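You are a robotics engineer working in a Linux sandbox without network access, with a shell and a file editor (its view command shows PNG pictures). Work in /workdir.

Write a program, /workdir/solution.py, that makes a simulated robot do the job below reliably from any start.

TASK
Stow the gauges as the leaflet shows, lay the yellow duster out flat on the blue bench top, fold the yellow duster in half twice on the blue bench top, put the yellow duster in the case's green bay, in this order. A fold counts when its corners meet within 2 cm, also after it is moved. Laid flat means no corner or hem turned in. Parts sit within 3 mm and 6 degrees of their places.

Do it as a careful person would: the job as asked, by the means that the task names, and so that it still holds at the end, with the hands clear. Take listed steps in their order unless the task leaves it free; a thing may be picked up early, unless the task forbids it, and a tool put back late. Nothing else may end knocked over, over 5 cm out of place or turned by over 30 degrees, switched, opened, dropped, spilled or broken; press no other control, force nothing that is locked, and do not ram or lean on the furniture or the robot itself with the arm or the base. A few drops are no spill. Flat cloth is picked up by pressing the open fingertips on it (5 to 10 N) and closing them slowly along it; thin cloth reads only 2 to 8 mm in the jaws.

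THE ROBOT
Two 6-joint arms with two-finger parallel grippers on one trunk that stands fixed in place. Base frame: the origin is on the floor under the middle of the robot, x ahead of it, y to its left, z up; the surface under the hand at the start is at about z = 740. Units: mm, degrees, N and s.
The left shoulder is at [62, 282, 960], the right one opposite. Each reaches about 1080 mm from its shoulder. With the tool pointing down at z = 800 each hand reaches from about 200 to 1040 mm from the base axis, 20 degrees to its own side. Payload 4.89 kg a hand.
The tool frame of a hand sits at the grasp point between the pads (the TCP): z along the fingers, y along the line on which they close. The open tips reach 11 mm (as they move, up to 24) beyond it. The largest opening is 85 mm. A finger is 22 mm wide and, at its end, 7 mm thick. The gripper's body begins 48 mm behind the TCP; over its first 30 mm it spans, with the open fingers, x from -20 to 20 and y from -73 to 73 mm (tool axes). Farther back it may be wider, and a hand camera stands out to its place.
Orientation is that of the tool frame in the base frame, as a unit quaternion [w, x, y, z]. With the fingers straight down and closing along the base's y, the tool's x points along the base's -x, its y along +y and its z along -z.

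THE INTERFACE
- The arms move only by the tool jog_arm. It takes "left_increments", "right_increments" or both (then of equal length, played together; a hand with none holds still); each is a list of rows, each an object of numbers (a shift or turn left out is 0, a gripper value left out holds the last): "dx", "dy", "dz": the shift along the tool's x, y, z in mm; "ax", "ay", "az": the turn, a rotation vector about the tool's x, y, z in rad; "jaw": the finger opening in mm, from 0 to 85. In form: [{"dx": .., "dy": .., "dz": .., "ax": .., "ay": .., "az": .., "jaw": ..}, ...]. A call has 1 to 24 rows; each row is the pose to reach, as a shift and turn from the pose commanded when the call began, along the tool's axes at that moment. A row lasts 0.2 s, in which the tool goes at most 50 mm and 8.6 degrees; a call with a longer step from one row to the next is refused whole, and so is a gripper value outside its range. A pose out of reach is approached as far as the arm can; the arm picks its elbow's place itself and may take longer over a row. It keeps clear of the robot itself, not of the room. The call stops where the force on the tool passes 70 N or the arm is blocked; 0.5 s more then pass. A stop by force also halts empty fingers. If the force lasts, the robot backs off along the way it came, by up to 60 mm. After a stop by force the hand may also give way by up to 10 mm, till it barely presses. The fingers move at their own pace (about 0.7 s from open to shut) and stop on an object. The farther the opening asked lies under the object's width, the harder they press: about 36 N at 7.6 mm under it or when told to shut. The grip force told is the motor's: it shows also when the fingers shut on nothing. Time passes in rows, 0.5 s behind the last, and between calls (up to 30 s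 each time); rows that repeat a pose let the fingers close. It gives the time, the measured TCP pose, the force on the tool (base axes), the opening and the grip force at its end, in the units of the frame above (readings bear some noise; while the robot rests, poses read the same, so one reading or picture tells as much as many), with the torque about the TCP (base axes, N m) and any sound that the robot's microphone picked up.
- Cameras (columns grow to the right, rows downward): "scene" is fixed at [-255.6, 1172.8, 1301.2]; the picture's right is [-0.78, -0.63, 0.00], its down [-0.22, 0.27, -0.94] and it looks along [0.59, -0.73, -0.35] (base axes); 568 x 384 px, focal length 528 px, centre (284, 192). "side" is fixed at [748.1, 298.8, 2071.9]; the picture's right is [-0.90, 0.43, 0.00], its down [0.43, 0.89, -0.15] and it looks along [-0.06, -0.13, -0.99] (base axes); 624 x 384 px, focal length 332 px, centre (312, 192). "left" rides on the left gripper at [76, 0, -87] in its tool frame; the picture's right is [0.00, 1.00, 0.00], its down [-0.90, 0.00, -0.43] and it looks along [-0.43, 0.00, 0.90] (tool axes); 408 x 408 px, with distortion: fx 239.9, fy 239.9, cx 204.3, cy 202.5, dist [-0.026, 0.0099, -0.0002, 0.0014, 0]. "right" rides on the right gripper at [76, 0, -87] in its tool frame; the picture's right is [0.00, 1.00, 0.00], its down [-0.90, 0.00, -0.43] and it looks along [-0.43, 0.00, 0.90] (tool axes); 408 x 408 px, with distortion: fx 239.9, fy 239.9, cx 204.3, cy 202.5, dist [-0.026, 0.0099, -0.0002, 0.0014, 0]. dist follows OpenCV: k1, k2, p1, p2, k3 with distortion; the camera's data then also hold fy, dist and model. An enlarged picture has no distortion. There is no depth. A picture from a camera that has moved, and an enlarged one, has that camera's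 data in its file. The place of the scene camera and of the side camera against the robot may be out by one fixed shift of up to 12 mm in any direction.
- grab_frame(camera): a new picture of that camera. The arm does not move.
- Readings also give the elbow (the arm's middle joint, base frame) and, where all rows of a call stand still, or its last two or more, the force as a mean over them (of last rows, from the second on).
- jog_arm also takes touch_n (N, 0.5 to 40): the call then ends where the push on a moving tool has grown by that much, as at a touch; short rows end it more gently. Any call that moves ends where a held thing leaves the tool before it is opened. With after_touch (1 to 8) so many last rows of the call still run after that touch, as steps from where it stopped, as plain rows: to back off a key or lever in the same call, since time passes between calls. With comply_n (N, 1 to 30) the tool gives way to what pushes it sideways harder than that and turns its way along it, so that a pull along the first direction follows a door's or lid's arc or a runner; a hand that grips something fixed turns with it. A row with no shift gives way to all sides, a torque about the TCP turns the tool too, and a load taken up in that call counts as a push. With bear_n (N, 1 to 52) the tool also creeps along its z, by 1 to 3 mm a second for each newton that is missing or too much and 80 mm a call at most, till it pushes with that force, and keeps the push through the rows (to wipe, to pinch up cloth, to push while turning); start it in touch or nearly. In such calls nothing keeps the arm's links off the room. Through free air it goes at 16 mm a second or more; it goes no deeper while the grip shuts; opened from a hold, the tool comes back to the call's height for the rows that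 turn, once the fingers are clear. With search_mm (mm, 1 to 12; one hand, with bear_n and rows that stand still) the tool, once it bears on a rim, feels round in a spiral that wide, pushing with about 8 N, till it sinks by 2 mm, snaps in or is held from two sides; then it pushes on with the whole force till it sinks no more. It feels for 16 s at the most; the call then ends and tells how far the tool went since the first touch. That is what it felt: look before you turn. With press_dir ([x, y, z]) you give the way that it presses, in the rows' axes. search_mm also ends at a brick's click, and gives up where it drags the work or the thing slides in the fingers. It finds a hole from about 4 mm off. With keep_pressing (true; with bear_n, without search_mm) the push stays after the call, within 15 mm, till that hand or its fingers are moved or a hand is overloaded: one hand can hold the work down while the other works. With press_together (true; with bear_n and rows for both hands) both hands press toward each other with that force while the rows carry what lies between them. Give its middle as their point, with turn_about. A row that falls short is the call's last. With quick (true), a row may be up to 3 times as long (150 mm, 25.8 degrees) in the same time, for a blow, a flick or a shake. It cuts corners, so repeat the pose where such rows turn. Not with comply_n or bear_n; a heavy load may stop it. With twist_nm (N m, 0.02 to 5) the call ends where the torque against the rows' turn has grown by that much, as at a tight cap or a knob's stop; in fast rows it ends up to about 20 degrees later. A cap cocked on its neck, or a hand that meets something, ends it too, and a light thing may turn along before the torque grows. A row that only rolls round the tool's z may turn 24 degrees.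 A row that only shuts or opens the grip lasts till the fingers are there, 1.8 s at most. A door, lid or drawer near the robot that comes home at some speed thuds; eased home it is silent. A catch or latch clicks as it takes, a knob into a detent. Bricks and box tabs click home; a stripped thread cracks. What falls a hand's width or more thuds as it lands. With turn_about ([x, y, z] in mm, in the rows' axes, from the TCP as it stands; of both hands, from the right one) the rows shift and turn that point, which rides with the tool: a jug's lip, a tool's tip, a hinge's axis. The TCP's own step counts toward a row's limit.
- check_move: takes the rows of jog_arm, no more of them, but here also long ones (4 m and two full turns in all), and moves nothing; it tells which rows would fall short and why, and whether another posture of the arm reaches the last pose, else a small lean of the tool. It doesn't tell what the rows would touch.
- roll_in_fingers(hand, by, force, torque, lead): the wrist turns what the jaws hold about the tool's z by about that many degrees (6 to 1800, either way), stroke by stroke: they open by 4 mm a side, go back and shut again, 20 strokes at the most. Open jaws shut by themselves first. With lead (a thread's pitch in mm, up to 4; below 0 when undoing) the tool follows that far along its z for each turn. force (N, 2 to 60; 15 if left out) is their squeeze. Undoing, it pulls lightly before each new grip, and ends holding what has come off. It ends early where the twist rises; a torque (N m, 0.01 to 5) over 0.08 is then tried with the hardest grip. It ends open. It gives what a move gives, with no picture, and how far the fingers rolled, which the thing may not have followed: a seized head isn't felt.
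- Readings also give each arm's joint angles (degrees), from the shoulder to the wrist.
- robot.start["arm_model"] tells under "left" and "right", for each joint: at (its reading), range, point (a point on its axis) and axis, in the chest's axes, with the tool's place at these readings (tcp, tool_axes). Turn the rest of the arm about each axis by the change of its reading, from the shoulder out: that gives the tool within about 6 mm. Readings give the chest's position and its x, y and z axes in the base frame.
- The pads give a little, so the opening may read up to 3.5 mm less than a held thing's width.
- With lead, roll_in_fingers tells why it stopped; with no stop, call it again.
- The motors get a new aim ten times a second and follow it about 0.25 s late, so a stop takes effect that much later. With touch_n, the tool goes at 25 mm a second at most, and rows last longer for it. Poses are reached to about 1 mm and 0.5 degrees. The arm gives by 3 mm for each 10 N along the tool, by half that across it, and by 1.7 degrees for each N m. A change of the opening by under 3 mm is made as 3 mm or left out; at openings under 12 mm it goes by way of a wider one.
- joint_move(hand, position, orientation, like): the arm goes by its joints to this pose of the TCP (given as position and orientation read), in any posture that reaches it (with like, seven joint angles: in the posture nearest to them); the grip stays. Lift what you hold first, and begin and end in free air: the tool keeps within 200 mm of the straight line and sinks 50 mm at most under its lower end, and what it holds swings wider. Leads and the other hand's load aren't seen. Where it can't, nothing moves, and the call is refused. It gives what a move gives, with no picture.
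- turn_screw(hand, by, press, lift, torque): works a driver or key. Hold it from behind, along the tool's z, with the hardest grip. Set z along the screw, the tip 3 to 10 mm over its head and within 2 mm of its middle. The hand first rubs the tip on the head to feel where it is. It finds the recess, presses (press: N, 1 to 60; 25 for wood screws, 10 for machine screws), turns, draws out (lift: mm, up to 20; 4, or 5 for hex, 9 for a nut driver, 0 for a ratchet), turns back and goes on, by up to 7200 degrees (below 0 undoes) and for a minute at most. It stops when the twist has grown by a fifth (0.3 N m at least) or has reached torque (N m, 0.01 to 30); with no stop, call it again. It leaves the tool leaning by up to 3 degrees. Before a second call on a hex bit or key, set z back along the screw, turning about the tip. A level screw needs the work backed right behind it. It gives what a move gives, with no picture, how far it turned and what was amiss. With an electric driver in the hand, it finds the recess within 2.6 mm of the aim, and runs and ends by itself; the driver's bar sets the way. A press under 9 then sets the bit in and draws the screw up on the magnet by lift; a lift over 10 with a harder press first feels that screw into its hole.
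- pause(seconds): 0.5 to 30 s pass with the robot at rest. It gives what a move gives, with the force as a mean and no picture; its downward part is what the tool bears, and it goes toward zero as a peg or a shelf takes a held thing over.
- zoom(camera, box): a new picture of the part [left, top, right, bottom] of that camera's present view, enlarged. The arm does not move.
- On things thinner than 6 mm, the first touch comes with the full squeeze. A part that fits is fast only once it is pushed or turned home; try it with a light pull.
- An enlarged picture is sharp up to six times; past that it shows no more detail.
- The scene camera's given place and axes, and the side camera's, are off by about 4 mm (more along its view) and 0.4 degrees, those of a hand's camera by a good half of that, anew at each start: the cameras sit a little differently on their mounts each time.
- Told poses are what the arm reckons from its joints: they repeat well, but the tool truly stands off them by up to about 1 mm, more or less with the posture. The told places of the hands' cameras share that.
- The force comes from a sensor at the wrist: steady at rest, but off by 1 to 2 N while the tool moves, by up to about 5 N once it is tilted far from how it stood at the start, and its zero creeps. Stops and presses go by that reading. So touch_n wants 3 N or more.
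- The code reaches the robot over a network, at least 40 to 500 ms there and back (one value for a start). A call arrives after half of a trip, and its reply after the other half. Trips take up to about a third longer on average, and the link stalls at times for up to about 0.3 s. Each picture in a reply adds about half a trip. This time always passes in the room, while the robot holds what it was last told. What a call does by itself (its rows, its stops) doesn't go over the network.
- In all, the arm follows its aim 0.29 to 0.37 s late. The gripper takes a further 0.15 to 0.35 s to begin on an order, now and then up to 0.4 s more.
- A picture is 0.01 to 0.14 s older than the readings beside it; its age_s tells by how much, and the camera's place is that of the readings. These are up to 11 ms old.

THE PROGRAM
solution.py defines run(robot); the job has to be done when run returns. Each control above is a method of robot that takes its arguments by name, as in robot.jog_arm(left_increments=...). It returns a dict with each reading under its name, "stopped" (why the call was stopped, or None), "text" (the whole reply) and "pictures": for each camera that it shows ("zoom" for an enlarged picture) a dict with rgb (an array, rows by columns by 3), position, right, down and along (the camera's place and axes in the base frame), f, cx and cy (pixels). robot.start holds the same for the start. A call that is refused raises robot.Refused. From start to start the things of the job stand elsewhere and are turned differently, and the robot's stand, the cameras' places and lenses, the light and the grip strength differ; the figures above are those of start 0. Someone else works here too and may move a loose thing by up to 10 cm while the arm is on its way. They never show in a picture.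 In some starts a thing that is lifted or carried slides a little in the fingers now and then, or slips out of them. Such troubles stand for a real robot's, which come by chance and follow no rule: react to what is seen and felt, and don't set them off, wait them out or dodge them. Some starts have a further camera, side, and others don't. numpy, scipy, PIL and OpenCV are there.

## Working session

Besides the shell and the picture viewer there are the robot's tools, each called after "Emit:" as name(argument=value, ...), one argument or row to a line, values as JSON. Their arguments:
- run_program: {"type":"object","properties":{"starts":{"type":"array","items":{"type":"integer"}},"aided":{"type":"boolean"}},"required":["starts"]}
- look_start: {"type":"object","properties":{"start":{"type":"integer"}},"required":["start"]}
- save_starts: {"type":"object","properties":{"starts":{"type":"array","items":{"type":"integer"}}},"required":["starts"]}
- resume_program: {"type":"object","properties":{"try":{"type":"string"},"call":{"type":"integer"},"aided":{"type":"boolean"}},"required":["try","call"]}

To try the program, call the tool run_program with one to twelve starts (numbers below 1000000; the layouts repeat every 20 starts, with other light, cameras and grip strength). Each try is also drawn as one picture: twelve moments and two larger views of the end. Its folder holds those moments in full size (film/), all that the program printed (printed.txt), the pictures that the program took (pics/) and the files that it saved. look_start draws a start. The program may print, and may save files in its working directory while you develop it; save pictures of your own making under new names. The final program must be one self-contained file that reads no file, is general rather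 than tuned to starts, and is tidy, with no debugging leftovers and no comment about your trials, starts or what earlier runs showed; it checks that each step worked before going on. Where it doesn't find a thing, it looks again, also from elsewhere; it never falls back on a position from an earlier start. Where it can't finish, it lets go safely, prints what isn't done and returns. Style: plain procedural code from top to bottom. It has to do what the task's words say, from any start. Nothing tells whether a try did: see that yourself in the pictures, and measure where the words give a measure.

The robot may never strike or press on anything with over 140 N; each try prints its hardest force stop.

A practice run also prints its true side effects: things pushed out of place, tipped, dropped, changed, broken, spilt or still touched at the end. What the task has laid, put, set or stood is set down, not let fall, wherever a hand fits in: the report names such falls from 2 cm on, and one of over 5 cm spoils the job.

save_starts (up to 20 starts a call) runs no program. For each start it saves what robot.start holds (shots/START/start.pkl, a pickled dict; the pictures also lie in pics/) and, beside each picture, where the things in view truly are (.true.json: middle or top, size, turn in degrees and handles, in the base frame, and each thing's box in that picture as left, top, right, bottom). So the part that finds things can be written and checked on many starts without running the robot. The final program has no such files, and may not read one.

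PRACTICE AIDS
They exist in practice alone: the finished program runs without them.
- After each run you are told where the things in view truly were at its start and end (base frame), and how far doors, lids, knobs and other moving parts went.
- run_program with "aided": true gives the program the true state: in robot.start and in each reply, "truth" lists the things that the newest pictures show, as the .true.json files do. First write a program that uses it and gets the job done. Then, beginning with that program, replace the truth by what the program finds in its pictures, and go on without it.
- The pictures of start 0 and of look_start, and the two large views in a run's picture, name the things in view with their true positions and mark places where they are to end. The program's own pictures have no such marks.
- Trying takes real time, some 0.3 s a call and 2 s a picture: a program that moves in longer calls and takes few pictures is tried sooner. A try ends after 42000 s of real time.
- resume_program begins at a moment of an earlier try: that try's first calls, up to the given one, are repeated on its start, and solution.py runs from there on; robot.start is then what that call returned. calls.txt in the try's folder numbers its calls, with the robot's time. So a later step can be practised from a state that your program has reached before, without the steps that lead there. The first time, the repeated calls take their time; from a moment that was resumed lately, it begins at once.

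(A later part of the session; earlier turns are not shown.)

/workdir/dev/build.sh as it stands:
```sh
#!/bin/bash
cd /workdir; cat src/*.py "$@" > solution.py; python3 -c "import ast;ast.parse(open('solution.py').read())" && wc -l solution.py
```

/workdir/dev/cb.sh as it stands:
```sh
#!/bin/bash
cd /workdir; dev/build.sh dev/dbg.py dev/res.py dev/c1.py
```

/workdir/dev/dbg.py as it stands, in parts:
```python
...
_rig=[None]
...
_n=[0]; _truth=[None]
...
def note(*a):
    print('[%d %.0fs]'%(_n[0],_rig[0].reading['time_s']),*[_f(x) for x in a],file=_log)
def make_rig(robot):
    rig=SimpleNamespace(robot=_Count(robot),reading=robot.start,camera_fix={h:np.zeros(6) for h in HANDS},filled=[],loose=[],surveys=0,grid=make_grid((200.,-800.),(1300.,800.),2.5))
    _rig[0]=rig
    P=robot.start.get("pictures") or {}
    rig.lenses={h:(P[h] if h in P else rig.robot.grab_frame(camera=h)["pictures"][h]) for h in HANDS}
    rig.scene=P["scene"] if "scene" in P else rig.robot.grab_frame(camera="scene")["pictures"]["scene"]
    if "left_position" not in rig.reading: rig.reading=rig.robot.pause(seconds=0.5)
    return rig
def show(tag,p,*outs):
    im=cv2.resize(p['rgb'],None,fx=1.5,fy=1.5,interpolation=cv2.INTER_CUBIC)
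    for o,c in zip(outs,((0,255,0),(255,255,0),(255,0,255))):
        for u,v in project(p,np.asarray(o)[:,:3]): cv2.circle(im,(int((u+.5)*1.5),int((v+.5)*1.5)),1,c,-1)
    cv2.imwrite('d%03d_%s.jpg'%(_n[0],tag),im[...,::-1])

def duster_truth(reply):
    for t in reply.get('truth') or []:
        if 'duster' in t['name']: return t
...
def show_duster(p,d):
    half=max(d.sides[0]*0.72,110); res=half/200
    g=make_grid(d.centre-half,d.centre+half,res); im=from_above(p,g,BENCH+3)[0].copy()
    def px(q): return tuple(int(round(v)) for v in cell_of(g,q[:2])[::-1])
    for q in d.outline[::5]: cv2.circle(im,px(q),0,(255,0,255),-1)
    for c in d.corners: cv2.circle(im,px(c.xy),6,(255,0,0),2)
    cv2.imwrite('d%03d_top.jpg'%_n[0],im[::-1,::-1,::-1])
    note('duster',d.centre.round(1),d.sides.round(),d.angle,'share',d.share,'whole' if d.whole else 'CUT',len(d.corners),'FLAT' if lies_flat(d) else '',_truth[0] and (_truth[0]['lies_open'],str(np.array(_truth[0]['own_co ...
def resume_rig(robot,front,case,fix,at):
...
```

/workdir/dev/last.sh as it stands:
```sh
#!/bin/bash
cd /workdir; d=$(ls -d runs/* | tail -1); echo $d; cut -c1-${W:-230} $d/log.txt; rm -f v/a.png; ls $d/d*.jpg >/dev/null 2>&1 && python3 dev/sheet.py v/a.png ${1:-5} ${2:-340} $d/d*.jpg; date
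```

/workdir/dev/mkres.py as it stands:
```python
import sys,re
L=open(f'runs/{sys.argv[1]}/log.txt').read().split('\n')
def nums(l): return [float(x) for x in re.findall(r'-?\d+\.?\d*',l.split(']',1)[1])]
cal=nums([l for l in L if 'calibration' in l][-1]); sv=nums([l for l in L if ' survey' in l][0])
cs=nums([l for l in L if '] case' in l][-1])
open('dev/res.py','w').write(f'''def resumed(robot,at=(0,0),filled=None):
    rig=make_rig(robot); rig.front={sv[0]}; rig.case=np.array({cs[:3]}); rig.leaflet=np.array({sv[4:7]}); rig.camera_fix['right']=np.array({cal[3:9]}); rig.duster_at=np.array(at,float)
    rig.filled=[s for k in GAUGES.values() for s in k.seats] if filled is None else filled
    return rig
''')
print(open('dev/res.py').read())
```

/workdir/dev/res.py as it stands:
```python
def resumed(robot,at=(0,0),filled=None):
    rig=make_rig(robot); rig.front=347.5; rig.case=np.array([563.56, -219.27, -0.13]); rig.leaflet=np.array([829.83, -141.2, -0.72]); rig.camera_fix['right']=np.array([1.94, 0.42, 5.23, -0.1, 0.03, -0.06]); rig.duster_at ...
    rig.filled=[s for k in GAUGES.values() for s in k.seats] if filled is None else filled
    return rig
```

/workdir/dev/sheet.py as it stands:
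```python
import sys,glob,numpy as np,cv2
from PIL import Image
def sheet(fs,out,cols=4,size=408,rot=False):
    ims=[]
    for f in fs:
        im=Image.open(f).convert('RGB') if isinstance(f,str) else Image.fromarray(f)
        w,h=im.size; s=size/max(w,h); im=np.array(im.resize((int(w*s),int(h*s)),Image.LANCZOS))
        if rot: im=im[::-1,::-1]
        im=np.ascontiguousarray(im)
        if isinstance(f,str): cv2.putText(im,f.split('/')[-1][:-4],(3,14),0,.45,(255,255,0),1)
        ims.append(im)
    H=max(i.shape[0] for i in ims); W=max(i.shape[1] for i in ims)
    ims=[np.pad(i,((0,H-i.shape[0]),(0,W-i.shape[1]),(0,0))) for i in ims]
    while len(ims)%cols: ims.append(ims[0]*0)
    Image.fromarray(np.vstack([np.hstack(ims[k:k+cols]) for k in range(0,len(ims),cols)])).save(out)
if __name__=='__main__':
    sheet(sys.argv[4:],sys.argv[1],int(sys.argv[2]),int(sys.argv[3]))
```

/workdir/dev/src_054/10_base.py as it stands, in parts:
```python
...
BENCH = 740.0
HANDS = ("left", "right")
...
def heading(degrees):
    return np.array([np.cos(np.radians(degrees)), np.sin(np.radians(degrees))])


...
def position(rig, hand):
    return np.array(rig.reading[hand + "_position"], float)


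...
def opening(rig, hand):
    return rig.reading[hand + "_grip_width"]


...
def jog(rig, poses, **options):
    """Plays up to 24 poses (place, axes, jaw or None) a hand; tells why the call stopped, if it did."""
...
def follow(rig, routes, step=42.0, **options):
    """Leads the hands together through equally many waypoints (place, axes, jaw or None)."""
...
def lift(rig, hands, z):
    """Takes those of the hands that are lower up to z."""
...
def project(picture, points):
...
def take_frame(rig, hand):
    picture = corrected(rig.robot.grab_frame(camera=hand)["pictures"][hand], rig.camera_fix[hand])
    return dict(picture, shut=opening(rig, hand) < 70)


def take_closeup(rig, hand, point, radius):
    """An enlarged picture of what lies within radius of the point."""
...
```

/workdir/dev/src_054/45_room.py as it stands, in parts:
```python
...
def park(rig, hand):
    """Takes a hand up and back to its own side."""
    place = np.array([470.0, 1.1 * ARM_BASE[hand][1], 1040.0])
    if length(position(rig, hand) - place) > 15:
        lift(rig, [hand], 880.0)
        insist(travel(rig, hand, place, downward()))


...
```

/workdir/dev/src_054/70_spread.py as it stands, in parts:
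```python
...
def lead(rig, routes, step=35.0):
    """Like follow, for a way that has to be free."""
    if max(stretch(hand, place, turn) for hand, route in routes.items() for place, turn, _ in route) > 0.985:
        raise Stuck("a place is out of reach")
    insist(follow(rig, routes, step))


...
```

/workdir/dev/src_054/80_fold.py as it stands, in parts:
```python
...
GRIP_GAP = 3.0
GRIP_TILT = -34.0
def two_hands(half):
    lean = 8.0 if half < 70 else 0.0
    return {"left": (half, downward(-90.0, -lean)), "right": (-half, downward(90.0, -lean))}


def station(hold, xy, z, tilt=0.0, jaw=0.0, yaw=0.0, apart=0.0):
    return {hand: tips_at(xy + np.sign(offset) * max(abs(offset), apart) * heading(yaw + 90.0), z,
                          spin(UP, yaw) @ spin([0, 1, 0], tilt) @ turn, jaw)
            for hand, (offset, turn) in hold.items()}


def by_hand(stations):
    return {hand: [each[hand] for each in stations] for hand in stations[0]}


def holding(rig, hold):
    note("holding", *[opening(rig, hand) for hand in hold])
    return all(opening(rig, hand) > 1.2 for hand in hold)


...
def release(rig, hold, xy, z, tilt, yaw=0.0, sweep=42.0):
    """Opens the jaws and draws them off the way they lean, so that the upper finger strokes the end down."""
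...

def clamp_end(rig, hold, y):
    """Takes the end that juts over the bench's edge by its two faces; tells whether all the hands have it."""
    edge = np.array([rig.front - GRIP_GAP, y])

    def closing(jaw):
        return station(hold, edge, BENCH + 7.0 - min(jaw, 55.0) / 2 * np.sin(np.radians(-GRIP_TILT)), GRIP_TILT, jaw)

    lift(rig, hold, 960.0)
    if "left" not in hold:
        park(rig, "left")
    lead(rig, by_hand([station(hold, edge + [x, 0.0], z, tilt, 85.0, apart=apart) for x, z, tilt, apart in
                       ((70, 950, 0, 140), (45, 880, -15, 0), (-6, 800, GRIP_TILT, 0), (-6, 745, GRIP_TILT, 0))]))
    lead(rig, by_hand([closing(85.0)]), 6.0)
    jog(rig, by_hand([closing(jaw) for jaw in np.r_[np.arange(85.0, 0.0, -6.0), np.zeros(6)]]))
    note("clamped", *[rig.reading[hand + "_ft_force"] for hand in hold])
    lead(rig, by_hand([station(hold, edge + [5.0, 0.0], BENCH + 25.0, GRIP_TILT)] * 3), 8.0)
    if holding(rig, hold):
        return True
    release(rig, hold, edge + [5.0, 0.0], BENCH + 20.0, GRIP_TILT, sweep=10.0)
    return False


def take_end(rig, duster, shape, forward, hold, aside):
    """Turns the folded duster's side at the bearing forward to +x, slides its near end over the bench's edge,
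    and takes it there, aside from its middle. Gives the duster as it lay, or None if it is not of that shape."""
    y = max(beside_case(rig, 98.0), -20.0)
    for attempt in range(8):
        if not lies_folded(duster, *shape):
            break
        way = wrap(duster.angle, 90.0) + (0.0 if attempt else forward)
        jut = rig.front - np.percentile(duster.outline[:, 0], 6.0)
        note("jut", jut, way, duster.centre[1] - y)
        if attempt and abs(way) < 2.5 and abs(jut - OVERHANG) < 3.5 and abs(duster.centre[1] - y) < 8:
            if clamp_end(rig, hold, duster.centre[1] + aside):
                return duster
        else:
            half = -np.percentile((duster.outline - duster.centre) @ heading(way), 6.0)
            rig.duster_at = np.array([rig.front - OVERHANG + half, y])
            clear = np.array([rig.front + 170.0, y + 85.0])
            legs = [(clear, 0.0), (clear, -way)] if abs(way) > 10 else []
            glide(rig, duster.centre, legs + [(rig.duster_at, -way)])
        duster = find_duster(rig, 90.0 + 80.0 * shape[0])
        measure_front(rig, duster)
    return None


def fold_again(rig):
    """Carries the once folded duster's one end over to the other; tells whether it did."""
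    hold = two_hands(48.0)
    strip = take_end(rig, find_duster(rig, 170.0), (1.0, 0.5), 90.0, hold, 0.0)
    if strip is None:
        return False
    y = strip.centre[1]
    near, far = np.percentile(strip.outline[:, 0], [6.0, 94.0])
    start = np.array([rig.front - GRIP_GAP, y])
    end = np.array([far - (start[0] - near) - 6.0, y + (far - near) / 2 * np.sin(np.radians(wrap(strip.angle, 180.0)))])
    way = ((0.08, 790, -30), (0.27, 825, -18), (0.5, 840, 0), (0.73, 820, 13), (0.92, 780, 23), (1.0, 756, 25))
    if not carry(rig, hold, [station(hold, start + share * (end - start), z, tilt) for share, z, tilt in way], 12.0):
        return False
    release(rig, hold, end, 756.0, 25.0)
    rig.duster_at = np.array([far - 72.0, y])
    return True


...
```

View /workdir/v/a.png

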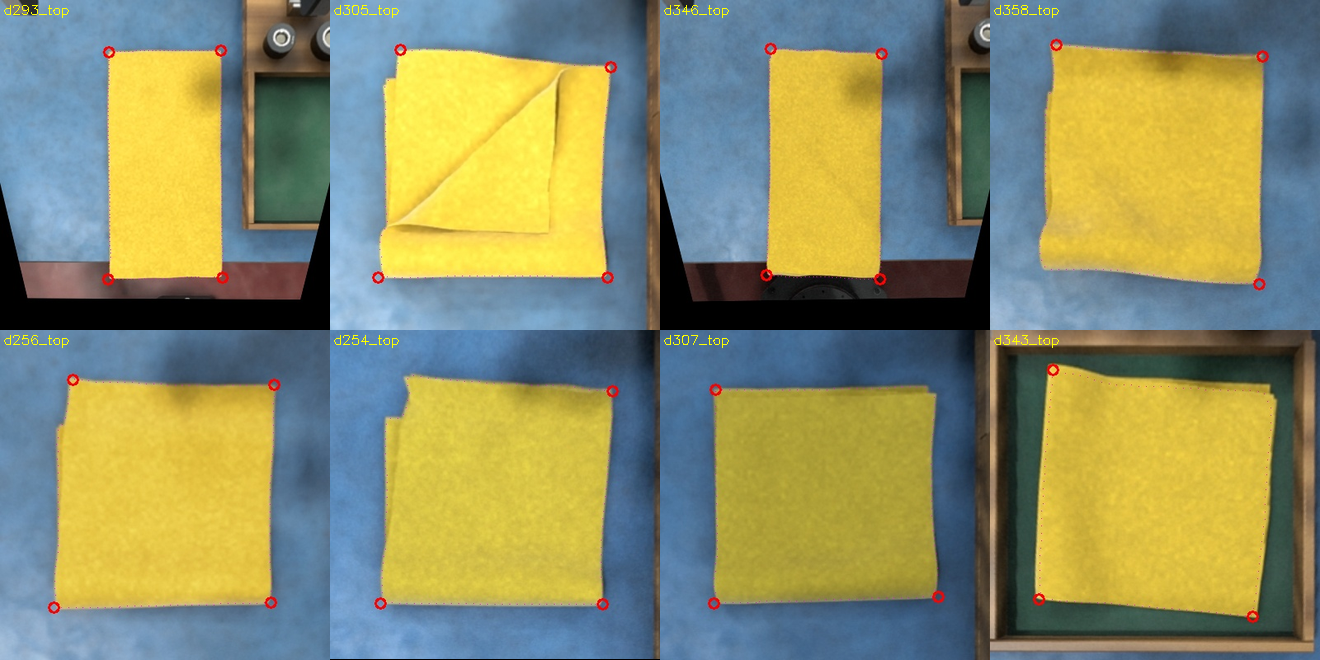

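```bash
cd /workdir && python3 dev/mkres.py 054_start98 >/dev/null && cat >> dev/dbg.py <<'EOF'
def corners_now(tag,centre=None,radius=70):
    rig=_rig[0]; p=rig.scene
    c=np.asarray(position(rig,'right') if centre is None else centre,float)
    u,v=project(p,c); h=p['f']*radius/((c-p['position'])@p['along'])
    H,W=p['rgb'].shape[:2]; hw=int(max(min(h*1.3,W/2),W/12)); hh=int(hw*H/W)
    u=int(np.clip(u,hw,W-hw)); v=int(np.clip(v,hh,H-hh))
    r=rig.robot.zoom(camera='scene',box=[u-hw,v-hh,u+hw,v+hh])
    cv2.imwrite('d%03d_%s.jpg'%(_n[0],tag),r['pictures']['zoom']['rgb'][...,::-1])
    t=duster_truth(r)
    note(tag,t and str(np.array(t['own_corners']).astype(int).tolist()).replace(' ',''),'jaws',opening(rig,'left'),opening(rig,'right'))
def sidesnap(tag,hand,point,radius=45):
    rig=_rig[0]
    p=take_closeup(rig,hand,np.asarray(point,float),radius)
    cv2.imwrite('d%03d_%s.jpg'%(_n[0],tag),p['rgb'][...,::-1])
    t=_truth[0]
    note(tag,t and str(np.array(t['own_corners']).astype(int).tolist()).replace(' ',''),'jaws',opening(rig,'left'),opening(rig,'right'))
EOF
cat > dev/c1.py <<'EOF'
def run(robot):
    rig=resumed(robot,(425,-20)); rig.front=303.0
    hold=two_hands(48.0); y=-20.4
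    edge = np.array([rig.front - GRIP_GAP, y])
    def closing(jaw):
        return station(hold, edge, BENCH + 7.0 - min(jaw, 55.0) / 2 * np.sin(np.radians(-GRIP_TILT)), GRIP_TILT, jaw)
    lift(rig, hold, 960.0)
    lead(rig, by_hand([station(hold, edge + [x, 0.0], z, tilt, 85.0, apart=apart) for x, z, tilt, apart in
                       ((70, 950, 0, 140), (45, 880, -15, 0), (-6, 800, GRIP_TILT, 0), (-6, 745, GRIP_TILT, 0))]))
    lead(rig, by_hand([closing(85.0)]), 6.0)
    def look(tag):
        for h,s in (('left',1),('right',-1)): sidesnap(tag+h,h,(rig.front-5,y+s*55,745),50)
    look('open')
    last=85.
    for j in (43,31,19,0):
        jog(rig, by_hand([closing(jaw) for jaw in np.r_[np.arange(last, j, -6.0), j+np.zeros(4)]])); last=j
        look('j%d'%j)
    lead(rig, by_hand([station(hold, edge + [5.0, 0.0], BENCH + 25.0, GRIP_TILT)] * 3), 8.0)
    look('up')
    start=edge; end=np.array([566-(300-283)-6.,y])
    way = ((0.08, 790, -30), (0.27, 825, -18), (0.5, 840, 0), (0.73, 820, 13), (0.92, 780, 23), (1.0, 756, 25))
    for share,z,tilt in way:
        follow(rig,by_hand([station(hold, start + share * (end - start), z, tilt)]),12.)
        corners_now('w%.2f'%share,(430,y,770),150)
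    release(rig,hold,end,756.,25.)
    corners_now('rel',(430,y,770),150)
EOF
dev/cb.sh
```

```text
1698 solution.py
```

Emit:
resume_program(
  try="054_start98",
  call=244,
  aided=true,
)

```text
start 98: the program ran to its end; ended at 495 s after 38 calls; force stops 0; side effects: none; picture: runs/055_start98/film.png
truly, at the start (base frame, mm): small setting ring middle [552.0, -467.0, 748.0], turned -164.0 degrees; small master plug middle [585.0, -41.0, 762.0], turned 93.0 degrees; middle setting ring middle [724.0, -276.0, 748.0], turned -93.0 degrees; middle master plug middle [583.0, 173.0, 762.0], turned -4.0 degrees; large setting ring middle [647.0, -427.0, 748.0], turned 121.0 degrees; large master plug middle [651.0, -121.0, 762.0], turned -162.0 degrees; small vee block middle [441.0, -32.0, 755.0], turned -149.0 degrees; small vee block middle [651.0, 61.0, 755.0], turned 137.0 degrees; cylinder square middle [660.0, -64.0, 763.0], turned 82.0 degrees; yellow duster middle [566.0, 315.0, 760.0], its own corners [[616.0, 362.0, 741.0], [616.0, 251.0, 746.0], [563.0, 182.0, 741.0], [511.0, 384.0, 743.0]], 35% lying open; blue bench top top [650.0, -60.0, 740.0], turned -90.0 degrees; case's green bay top [443.0, -270.0, 750.0], turned -90.0 degrees; wooden case middle [515.0, -270.0, 757.0], turned -90.0 degrees; leaflet middle [869.0, -180.0, 873.0], turned -90.0 degrees
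truly, at the end (base frame, mm): small setting ring middle [568.0, -206.0, 770.0], turned -164.0 degrees; small master plug middle [663.0, -208.0, 772.0], turned 92.0 degrees; middle setting ring middle [568.0, -266.0, 770.0], turned -93.0 degrees; middle master plug middle [663.0, -270.0, 772.0], turned -4.0 degrees; large setting ring middle [568.0, -332.0, 770.0], turned 106.0 degrees; large master plug middle [663.0, -332.0, 772.0], turned -161.0 degrees; small vee block middle [617.0, -236.0, 765.0], turned -90.0 degrees; small vee block middle [617.0, -304.0, 765.0], turned 90.0 degrees; cylinder square middle [616.0, -348.0, 773.0], turned 83.0 degrees; yellow duster middle [502.0, -20.0, 745.0], its own corners [[573.0, 41.0, 755.0], [579.0, 45.0, 741.0], [555.0, 51.0, 744.0], [553.0, 53.0, 743.0]], 28% lying open; blue bench top top [650.0, -60.0, 740.0], turned -90.0 degrees; case's green bay top [444.0, -270.0, 750.0], turned -90.0 degrees; wooden case middle [516.0, -270.0, 757.0], turned -90.0 degrees; leaflet middle [869.0, -180.0, 873.0], turned -90.0 degrees
truly, parts that move: bar lathe emergency stop switch slides from 0 (shut) to 12 (open) mm: 0 at the start, 0 to 0 on the way, 0 at the end
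```

```bash
cd /workdir && W=170 dev/last.sh 6 260
```

```text
runs/055_start98
[6 455s] openleft [[284,47,728],[282,46,737],[566,49,744],[564,51,743]] jaws 84.6 85.0
[7 455s] openright [[284,47,728],[282,46,737],[566,49,744],[564,51,743]] jaws 84.6 85.0
[9 458s] j43left [[284,47,728],[281,46,737],[566,49,744],[564,51,743]] jaws 42.9 43.3
[10 458s] j43right [[284,47,728],[281,46,737],[566,49,744],[564,51,743]] jaws 42.9 43.3
[12 461s] j31left [[290,47,730],[282,46,742],[566,49,744],[564,51,743]] jaws 30.8 31.2
[13 461s] j31right [[290,47,730],[282,46,742],[566,49,744],[564,51,743]] jaws 30.8 31.2
[15 463s] j19left [[293,46,738],[285,43,765],[559,51,744],[558,53,743]] jaws 18.3 17.6
[16 463s] j19right [[293,46,738],[285,43,765],[559,51,744],[558,53,743]] jaws 18.3 17.6
[18 472s] j0left [[301,40,743],[281,41,772],[555,50,744],[553,52,743]] jaws 3.1 12.5
[19 472s] j0right [[301,40,743],[281,41,772],[555,50,744],[553,52,743]] jaws 3.1 12.5
[21 474s] upleft [[306,40,763],[287,41,791],[555,50,744],[553,52,743]] jaws 3.1 12.5
[22 474s] upright [[306,40,763],[287,41,791],[555,50,744],[553,52,743]] jaws 3.1 12.5
[24 476s] w0.08 [[320,40,786],[303,42,817],[555,50,744],[553,52,743]] jaws 3.1 12.5
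[26 478s] w0.27 [[366,39,822],[356,42,854],[555,50,744],[553,52,743]] jaws 3.1 12.5
[28 481s] w0.50 [[421,39,837],[422,41,870],[555,50,744],[553,52,743]] jaws 3.1 12.5
[30 483s] w0.73 [[476,40,817],[484,42,849],[555,50,744],[553,52,743]] jaws 3.1 12.5
[32 485s] w0.92 [[521,40,778],[535,42,807],[555,50,744],[553,52,743]] jaws 3.1 12.5
[34 487s] w1.00 [[541,39,754],[556,42,783],[555,51,744],[553,52,743]] jaws 3.1 12.5
[38 495s] rel [[573,41,755],[579,45,741],[555,51,744],[553,53,743]] jaws 32.4 31.6
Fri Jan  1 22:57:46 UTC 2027
```

View /workdir/v/a.png

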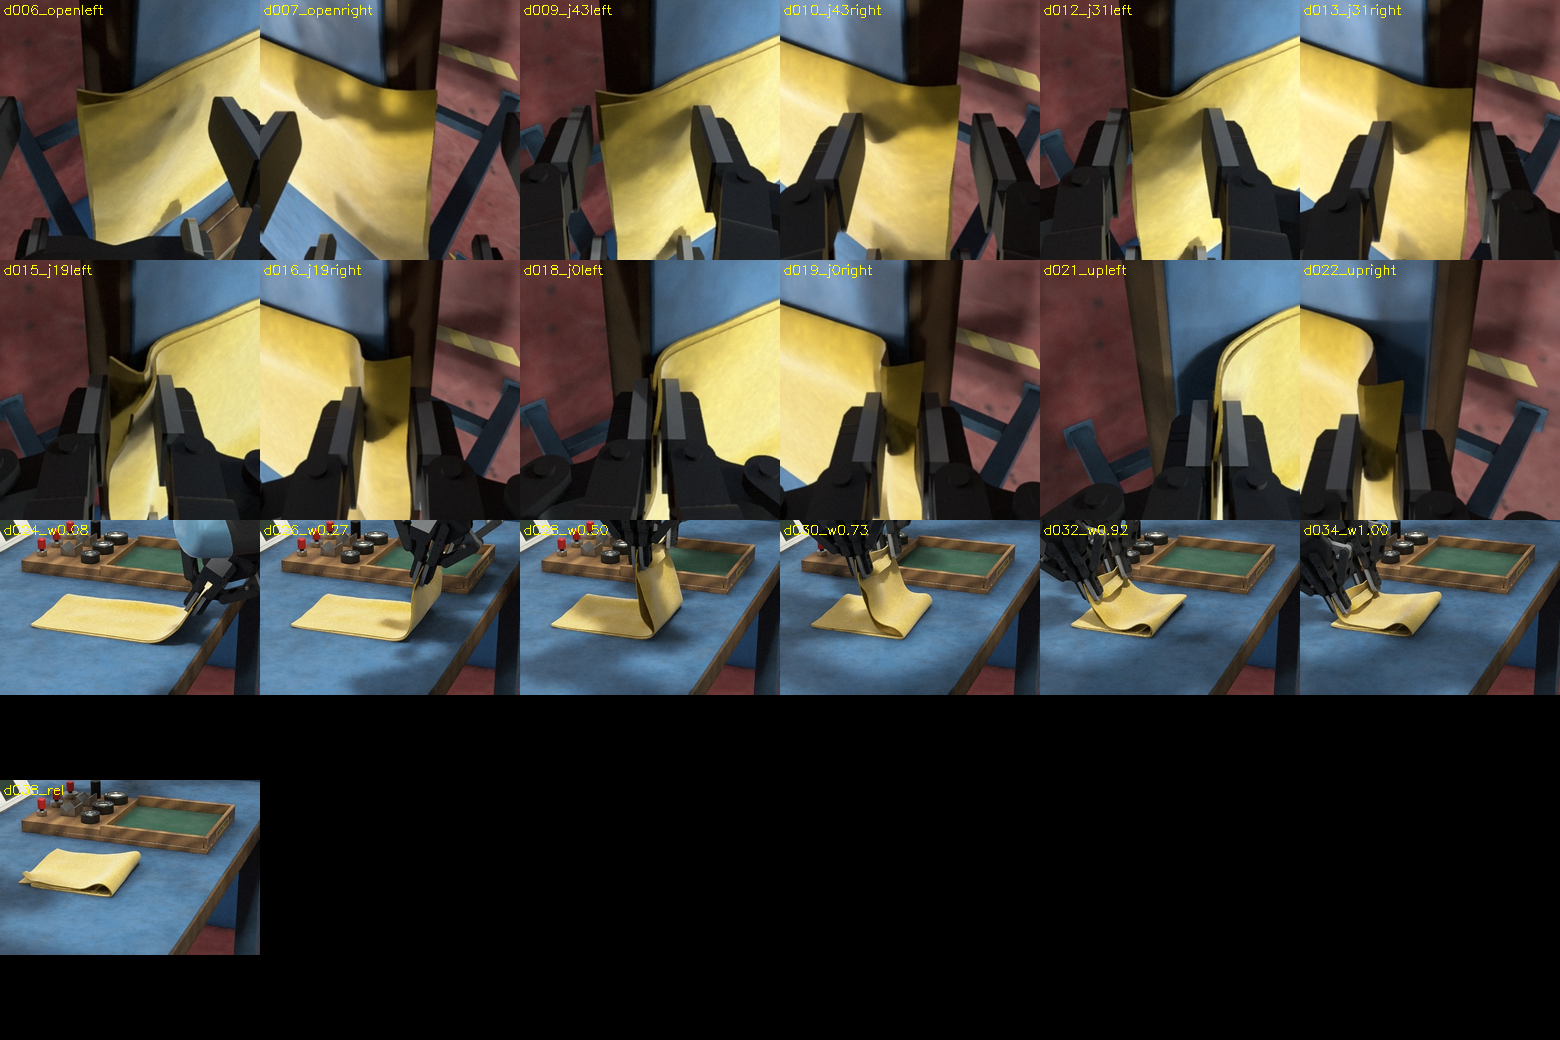

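```bash
cd /workdir && python3 - <<'EOF'
import re
s=open('src/80_fold.py').read()
a=s.index('def clamp_end'); b=s.index('def take_end')
s=s[:a]+'''def clamp_end(rig, hold, y):
    """Scoops up the end that juts over the bench's edge and takes it by its faces; tells whether all the hands have it."""
    edge = np.array([rig.front - GRIP_GAP, y])

    def lower_tip_at(x, z, jaw):
        along, up = jaw / 2 * heading(-GRIP_TILT)
        return station(hold, edge + [x + along, 0.0], z + up, GRIP_TILT, jaw)

    lift(rig, hold, 960.0)
    if "left" not in hold:
        park(rig, "left")
    lead(rig, by_hand([station(hold, edge + [x, 0.0], z, tilt, 85.0, apart=apart) for x, z, tilt, apart in
                       ((70, 950, 0, 140), (45, 880, -15, 0), (0, 800, GRIP_TILT, 0), (0, 745, GRIP_TILT, 0))]))
    lead(rig, by_hand([lower_tip_at(x, z, 85.0) for x, z in ((-32, 702), (-6, 703), (-5, 728), (0, 746))]), 6.0)
    jog(rig, by_hand([lower_tip_at(0.0, 746.0, jaw) for jaw in np.r_[np.arange(85.0, 0.0, -6.0), np.zeros(6)]]))
    note("clamped", *[rig.reading[hand + "_ft_force"] for hand in hold])
    lead(rig, by_hand([station(hold, edge + [5.0, 0.0], BENCH + 25.0, GRIP_TILT)] * 3), 8.0)
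    if holding(rig, hold) and all(opening(rig, hand) < 7.0 for hand in hold):
        return True
    release(rig, hold, edge + [5.0, 0.0], BENCH + 20.0, GRIP_TILT, sweep=10.0)
    return False


'''+s[b:]
open('src/80_fold.py','w').write(s)
EOF
cat > dev/c1.py <<'EOF'
def run(robot):
    rig=resumed(robot,(425,-20)); rig.front=303.0
    hold=two_hands(48.0); y=-20.4
    edge = np.array([rig.front - GRIP_GAP, y])
    def lower_tip_at(x, z, jaw):
        along, up = jaw / 2 * heading(-GRIP_TILT)
        return station(hold, edge + [x + along, 0.0], z + up, GRIP_TILT, jaw)
    lift(rig, hold, 960.0)
    lead(rig, by_hand([station(hold, edge + [x, 0.0], z, tilt, 85.0, apart=apart) for x, z, tilt, apart in
                       ((70, 950, 0, 140), (45, 880, -15, 0), (0, 800, GRIP_TILT, 0), (0, 745, GRIP_TILT, 0))]))
    def look(tag):
        for h,s in (('left',1),('right',-1)): sidesnap(tag+h,h,(rig.front-5,y+s*55,745),50)
    lead(rig, by_hand([lower_tip_at(x, z, 85.0) for x, z in ((-32, 702), (-6, 703))]), 6.0); look('under')
    lead(rig, by_hand([lower_tip_at(x, z, 85.0) for x, z in ((-5, 728), (0, 746))]), 6.0); look('raised')
    jog(rig, by_hand([lower_tip_at(0.0, 746.0, jaw) for jaw in np.r_[np.arange(85.0, 0.0, -6.0), np.zeros(6)]])); look('shut')
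    lead(rig, by_hand([station(hold, edge + [5.0, 0.0], BENCH + 25.0, GRIP_TILT)] * 3), 8.0)
    start=edge; end=np.array([566-(300-283)-6.,y])
    way = ((0.08, 790, -30), (0.27, 825, -18), (0.5, 840, 0), (0.73, 820, 13), (0.92, 780, 23), (1.0, 756, 25))
    follow(rig,by_hand([station(hold, start + share * (end - start), z, tilt) for share,z,tilt in way[:3]]),12.)
    import pickle
    P={h:take_frame(rig,h) for h in HANDS}; pickle.dump(P,open('top.pkl','wb'))
    for h in HANDS: show('top'+h,P[h])
    follow(rig,by_hand([station(hold, start + share * (end - start), z, tilt) for share,z,tilt in way[3:]]),12.)
    corners_now('end',(430,y,770),150)
    release(rig,hold,end,756.,25.)
    corners_now('rel',(430,y,770),150)
EOF
dev/cb.sh
```

```text
1699 solution.py
```

Emit:
resume_program(
  try="054_start98",
  call=244,
  aided=true,
)

```text
start 98: the program ran to its end; ended at 484 s after 23 calls; force stops 0; side effects: none; picture: runs/056_start98/film.png
truly, at the start (base frame, mm): small setting ring middle [552.0, -467.0, 748.0], turned -164.0 degrees; small master plug middle [585.0, -41.0, 762.0], turned 93.0 degrees; middle setting ring middle [724.0, -276.0, 748.0], turned -93.0 degrees; middle master plug middle [583.0, 173.0, 762.0], turned -4.0 degrees; large setting ring middle [647.0, -427.0, 748.0], turned 121.0 degrees; large master plug middle [651.0, -121.0, 762.0], turned -162.0 degrees; small vee block middle [441.0, -32.0, 755.0], turned -149.0 degrees; small vee block middle [651.0, 61.0, 755.0], turned 137.0 degrees; cylinder square middle [660.0, -64.0, 763.0], turned 82.0 degrees; yellow duster middle [566.0, 315.0, 760.0], its own corners [[616.0, 362.0, 741.0], [616.0, 251.0, 746.0], [563.0, 182.0, 741.0], [511.0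, 384.0, 743.0]], 35% lying open; blue bench top top [650.0, -60.0, 740.0], turned -90.0 degrees; case's green bay top [443.0, -270.0, 750.0], turned -90.0 degrees; wooden case middle [515.0, -270.0, 757.0], turned -90.0 degrees; leaflet middle [869.0, -180.0, 873.0], turned -90.0 degrees
truly, at the end (base frame, mm): small setting ring middle [568.0, -206.0, 770.0], turned -164.0 degrees; small master plug middle [663.0, -208.0, 772.0], turned 92.0 degrees; middle setting ring middle [568.0, -266.0, 770.0], turned -93.0 degrees; middle master plug middle [663.0, -270.0, 772.0], turned -4.0 degrees; large setting ring middle [568.0, -332.0, 770.0], turned 106.0 degrees; large master plug middle [663.0, -332.0, 772.0], turned -161.0 degrees; small vee block middle [617.0, -236.0, 765.0], turned -90.0 degrees; small vee block middle [617.0, -304.0, 765.0], turned 90.0 degrees; cylinder square middle [616.0, -348.0, 773.0], turned 83.0 degrees; yellow duster middle [502.0, -20.0, 744.0], its own corners [[571.0, 46.0, 747.0], [574.0, 45.0, 743.0], [565.0, 49.0, 743.0], [563.0, 51.0, 742.0]], 27% lying open; blue bench top top [650.0, -60.0, 740.0], turned -90.0 degrees; case's green bay top [444.0, -270.0, 750.0], turned -90.0 degrees; wooden case middle [516.0, -270.0, 757.0], turned -90.0 degrees; leaflet middle [869.0, -180.0, 873.0], turned -90.0 degrees
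```

```bash
cd /workdir && W=170 dev/last.sh 5 270
```

```text
runs/056_start98
[6 456s] underleft [[284,47,728],[282,46,737],[566,49,744],[564,51,743]] jaws 84.6 85.0
[7 456s] underright [[284,47,728],[282,46,737],[566,49,744],[564,51,743]] jaws 84.6 85.0
[9 459s] raisedleft [[288,45,764],[290,43,768],[566,49,744],[564,51,743]] jaws 84.6 85.0
[10 459s] raisedright [[288,45,765],[290,43,768],[566,49,744],[564,51,743]] jaws 84.6 85.0
[12 465s] shutleft [[288,44,767],[289,43,768],[561,48,744],[559,50,743]] jaws 2.7 2.7
[13 465s] shutright [[288,44,767],[289,43,768],[561,48,744],[559,50,743]] jaws 2.7 2.7
[19 476s] end [[553,45,777],[553,43,776],[565,49,744],[564,51,743]] jaws 2.7 2.7
[23 484s] rel [[571,46,747],[574,45,743],[565,49,743],[563,51,742]] jaws 31.6 32.4
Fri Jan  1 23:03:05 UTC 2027
```

View /workdir/v/a.png

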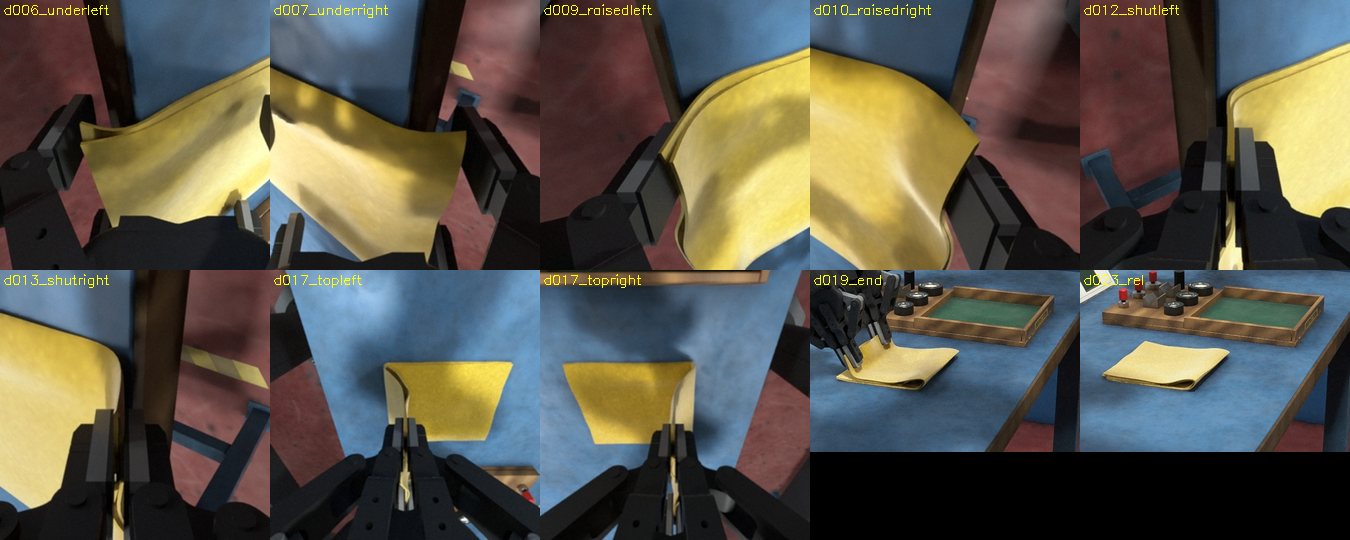

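```bash
cd /workdir && sed -i 's/end = np.array(\[far - (start\[0\] - near) - 6.0,/end = np.array([far - (start[0] - near) - 11.0,/' src/80_fold.py && head -40 runs/054_start83/log.txt | cut -c1-150; echo; grep -E "LOST|lifted|grip|rigid|FAILED" runs/054_start82/log.txt | cut -c1-190; grep -h -E "LOST|FAILED|lifted|nothing" runs/054_start{80,85,88,91,96,98}/log.txt | cut -c1-150
```

```text
[24 23s] case [ 724.79 -231.22    1.33] 0.55 328
[26 26s] case [ 730.41 -229.95    0.71] 0.65 511
[28 29s] case [ 733.43 -225.95    0.55] 0.7 385
[28 29s] calibration [ 728.99 -226.06    0.43    3.98   -0.41   -4.51   -0.01    0.11    0.46] 1.0
[28 29s] survey 502.5 [ 728.99 -226.06    0.43] [ 976.71 -128.53   -2.15] 9
[30 33s] identify [585.37 101.55] 0.87 large plug [585.76 101.52   0.  ]
[30 33s] grip large plug right 0.0 0.0 15.0 38.0
[34 39s] held large plug w 14.8 [-0.47  0.12 -0.  ] 0.82
[35 40s] lifted [-0.4  0.  68.1] 6.4 stopped in row 3 (right hand): the held thing left the tool; the commanded 
[35 40s] LOST large plug [585.6 101.4 857.5] 6.4 stopped in row 3 (right hand): the held thing left the tool; the commanded 
[36 40s] TRUTH lost {'centre': [685.0, 361.0, 757.0], 'top_z': 811.0, 'own_corners': [[695.0, 430.0, 741.0], [768.0, 355.0, 751.0], [741.0, 236.0, 741
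[42 46s] identify [595.66 162.76] 0.41 small plug [595.94 171.29   0.  ]
[44 48s] identify [922.99   7.05] 0.89 small plug [926.1    7.39   0.  ]
[44 48s] grip small plug left 0.0 -24.0 15.0 21.0
[49 61s] held small plug w 14.8 [-6.26 -0.69 -0.  ] 0.21
[49 61s] GRIP FAILED 14.8 [ 0.64  0.11 -0.16] None
[55 73s] identify [756.32 -50.15] 0.87 middle plug [756.69 -50.34   0.  ]
[55 73s] grip middle plug right 0.0 0.0 15.0 38.0
[59 79s] held middle plug w 14.8 [-0.14  0.45 -0.  ] 0.82
[62 82s] held middle plug w 14.8 [ 0.23 -0.45 -0.  ] 0.69
[63 82s] case [ 729.16 -226.06    0.41] 1.0 268
[65 88s] push [0.25 0.1  0.  ] [-2.0, -0.1, 6.2] None
[69 94s] identify [596.85 170.26] 0.37 small plug [595.52 171.     0.  ]
[71 97s] identify [923.1    7.17] 0.87 small plug [926.28   7.41   0.  ]
[71 97s] grip small plug left 0.0 -24.0 15.0 21.0
[76 109s] held small plug w 14.8 [-6.01 -0.58 -0.  ] 0.18
[76 109s] GRIP FAILED 14.8 [0.16 0.29 0.34] None
[97 128s] survey 502.5 [ 727.75 -228.75    0.  ] [ 976.91 -127.29   -2.15] 9
[100 137s] identify [597.31 170.88] 0.38 small plug [596.12 171.85   0.  ]
[102 139s] identify [922.81   7.29] 0.88 small plug [925.94   7.55   0.  ]
[102 139s] grip small plug left 0.0 -24.0 15.0 21.0
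[107 152s] held small plug w 14.8 [-6.33 -0.58 -0.  ] 0.21
[107 152s] GRIP FAILED 14.8 [-0.4   0.45 -0.16] None
[113 164s] identify [922.91   7.61] 0.88 small plug [925.89   7.9    0.  ]
[113 164s] grip small plug left 0.0 -24.0 15.0 21.0
[118 177s] held small plug w 14.8 [-6.27 -0.27 -0.  ] 0.2
[118 177s] GRIP FAILED 14.8 [ 0.44 -0.8  -0.26] None
[124 190s] identify [597.21 170.93] 0.4 small plug [596.37 171.83   0.  ]
[143 204s] survey 502.5 [ 727.75 -227.5     0.  ] [ 977.88 -124.77   -2.86] 9
[146 215s] identify [597.46 170.72] 0.41 small plug [597.06 171.71   0.  ]

[30 44s] grip large plug right 0.0 0.0 15.0 38.0
[45 70s] grip middle plug right 0.0 0.0 15.0 38.0
[62 97s] grip small plug right 0.0 0.0 15.0 38.0
[76 121s] grip vee block right -67.07 0.0 28.0 36.51
[81 131s] lifted [-0.3 -0.2 68.7] 19.2 stopped in row 3 (right hand): the held thing left the tool; the commanded 
[81 131s] LOST vee block [556.  -51.5 846.8] 19.2 stopped in row 3 (right hand): the held thing left the tool; the commanded 
[86 137s] grip vee block right -63.72 0.0 28.0 36.58
[91 147s] lifted [-0.1  0.  68.6] 19.2 stopped in row 3 (right hand): the held thing left the tool; the commanded 
[91 147s] LOST vee block [548.1 -68.8 847.6] 19.2 stopped in row 3 (right hand): the held thing left the tool; the commanded 
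[96 153s] grip vee block right -64.0 0.0 28.0 36.58
[103 165s]   rigid [2.25 0.15 0.  ]
[110 178s] grip vee block right 89.5 0.0 28.0 35.67
[116 191s] LOST vee block [ 699.9 -126.9  846.7] 18.9 stopped in row 9 (right hand): the held thing left the tool; the commanded 
[121 196s] grip vee block right 53.13 0.0 28.0 36.82
[138 227s] grip cylinder square right 0.0 0.0 19.6 38.0
[162 264s] grip small ring right 0.0 0.0 34.0 38.0
[176 290s] grip middle ring right -45.0 0.0 40.0 37.0
[181 300s] lifted [ 0.1 -0.5 67.7] 28.8 stopped in row 3 (right hand): the held thing left the tool; the commanded 
[181 300s] LOST middle ring [ 677.2 -416.7  834. ] 28.8 stopped in row 3 (right hand): the held thing left the tool; the commanded 
[186 305s] grip middle ring right -45.0 0.0 40.0 37.0
[191 316s] lifted [ 0.   0.5 68.1] 30.9 stopped in row 3 (right hand): the held thing left the tool; the commanded 
[191 316s] LOST middle ring [ 680.4 -415.7  833.9] 30.9 stopped in row 3 (right hand): the held thing left the tool; the commanded 
[196 321s] grip middle ring right -45.0 0.0 40.0 37.0
[210 346s] grip large ring right -60.0 0.0 46.0 36.67
[94 152s] GRIP FAILED 36.0 [-0.04 -0.14  0.28] None
[99 158s] nothing at [817.71  69.55]
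[199 349s] GRIP FAILED 31.2 [ 0.39 -0.04  0.45] None
[87 112s] nothing at [714.76 365.95]
[91 120s] nothing at [716.71 212.8 ]
[197 293s] GRIP FAILED 31.2 [ 0.29 -0.48  0.45] None
[76 98s] lifted [-0.2  0.3 67.3] 5.3 stopped in row 3 (right hand): the held thing left the tool; the commanded 
[76 98s] LOST large plug [726.9 -49.5 856.9] 5.3 stopped in row 3 (right hand): the held thing left the tool; the commanded 
[98 124s] nothing at [746.85 417.47]
[101 126s] nothing at [719.34 402.05]
[104 127s] nothing at [811.33 341.81]
[140 242s] GRIP FAILED 50.4 [-0.06  0.51 10.55] stopped in row 11 (right hand): the force on the tool changed by as much as
[112 174s] lifted [ 0.1 -0.1 68.4] 18.9 stopped in row 3 (left hand): the held thing left the tool; the commanded p
[112 174s] LOST vee block [862.4  95.2 846.9] 18.9 stopped in row 3 (left hand): the held thing left the tool; the commanded p
[125 202s] lifted [-0.6  0.4 68.7] 18.9 stopped in row 3 (left hand): the held thing left the tool; the commanded p
[125 202s] LOST vee block [864.   93.4 847.3] 18.9 stopped in row 3 (left hand): the held thing left the tool; the commanded p
[150 255s] GRIP FAILED 18.9 [-0.17  0.22 -0.34] None
[172 285s] nothing at [856.08  29.27]
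[74 105s] nothing at [504.26 381.32]
[125 193s] GRIP FAILED 25.7 [ 0.43  0.16 -0.63] None
```

```bash
cd /workdir && ls runs/054_start83/pics | sed -n 18,40p | tr '\n' ' '; sed -n 40,52p runs/054_start83/calls.txt | cut -c1-120; ls runs/052_start66/*.jpg | head -40 | xargs -n1 basename | tr '\n' ' '; grep -n -E "LOST|lifted" runs/052_start66/log.txt | cut -c1-150
```

```text
009_left.png 010_right.json 010_right.png 012_left.json 012_left.png 013_right.json 013_right.png 015_left.json 015_left.png 016_right.json 016_right.png 019_left.json 019_left.png 020_right.json 020_right.png 022_left.json 022_left.png 023_right.json 023_right.png 027_zoom.json 027_zoom.png 030_zoom.json 030_zoom.png 40 44.7 s zoom
41 45.9 s jog_arm
42 46.0 s zoom
43 48.5 s jog_arm
44 48.6 s zoom
45 52.9 s jog_arm
46 57.2 s jog_arm
47 59.2 s jog_arm
48 60.6 s jog_arm
49 60.6 s zoom
50 62.3 s jog_arm
51 63.2 s jog_arm
52 64.6 s jog_arm
d037_held.jpg d054_held.jpg d060_held.jpg d077_lost.jpg d1069_lost.jpg d1076_unknown.jpg d1088_unknown.jpg d1113_unknown.jpg d1117_unknown.jpg d1124_unknown.jpg d1135_unknown.jpg d1139_unknown.jpg d1172_unknown.jpg d1181_unknown.jpg d1208_unknown.jpg d1218_unknown.jpg d1222_unknown.jpg d1249_unknown.jpg d1258_unknown.jpg d1280_seats.jpg d201_lost.jpg d262_lost.jpg d278_lost.jpg d284_unknown.jpg d343_lost.jpg d354_held.jpg d371_held.jpg d575_held.jpg d796_held.jpg d813_lost.jpg d841_lost.jpg d878_seats.jpg 27:[76 135s] LOST large plug [ 790.6 -213.7  856.6] 5.9 stopped in row 10 (right hand): the held thing left the tool; the commanded
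45:[200 345s] lifted [ 0.1 -0.5 67.5] 19.7 stopped in row 3 (right hand): the held thing left the tool; the commanded 
46:[200 345s] LOST vee block [656.9 128.1 846.9] 19.7 stopped in row 3 (right hand): the held thing left the tool; the commanded 
69:[261 465s] lifted [-0.3  1.1 68.2] 18.9 stopped in row 3 (right hand): the held thing left the tool; the commanded 
70:[261 465s] LOST vee block [ 662.4 -325.7  846.7] 18.9 stopped in row 3 (right hand): the held thing left the tool; the commanded 
77:[277 493s] LOST vee block [ 663.7 -326.3  846. ] 18.9 stopped in row 13 (right hand): the held thing left the tool; the commanded
101:[342 614s] lifted [ 0.3 -0.5 68.6] 19.2 stopped in row 3 (right hand): the held thing left the tool; the commanded 
102:[342 614s] LOST vee block [743.1  16.4 847.1] 19.2 stopped in row 3 (right hand): the held thing left the tool; the commanded 
273:[812 1533s] LOST middle ring [ 649.1 -328.7  834. ] 30.8 stopped in row 4 (right hand): the held thing left the tool; the commanded 
284:[840 1585s] LOST small ring [ 761.3 -220.   834.8] 22.7 stopped in row 4 (right hand): the held thing left the tool; the commanded 
346:[1068 1998s] LOST vee block [ 744.2 -195.3  847.3] 19.2 stopped in row 12 (right hand): the held thing left the tool; the commanded
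```

```bash
cd /workdir && ls runs/054_start83/pics/*zoom.png | sed -n 4,12p | xargs -n1 basename | tr '\n' ' '; python3 dev/sheet.py v/a.png 5 300 $(ls runs/054_start83/pics/*zoom.png | sed -n 4,11p) runs/052_start66/d284_unknown.jpg runs/052_start66/d878_seats.jpg
```

```text
035_zoom.png 040_zoom.png 042_zoom.png 047_zoom.png 049_zoom.png 051_zoom.png 058_zoom.png 066_zoom.png 071_zoom.png 
```

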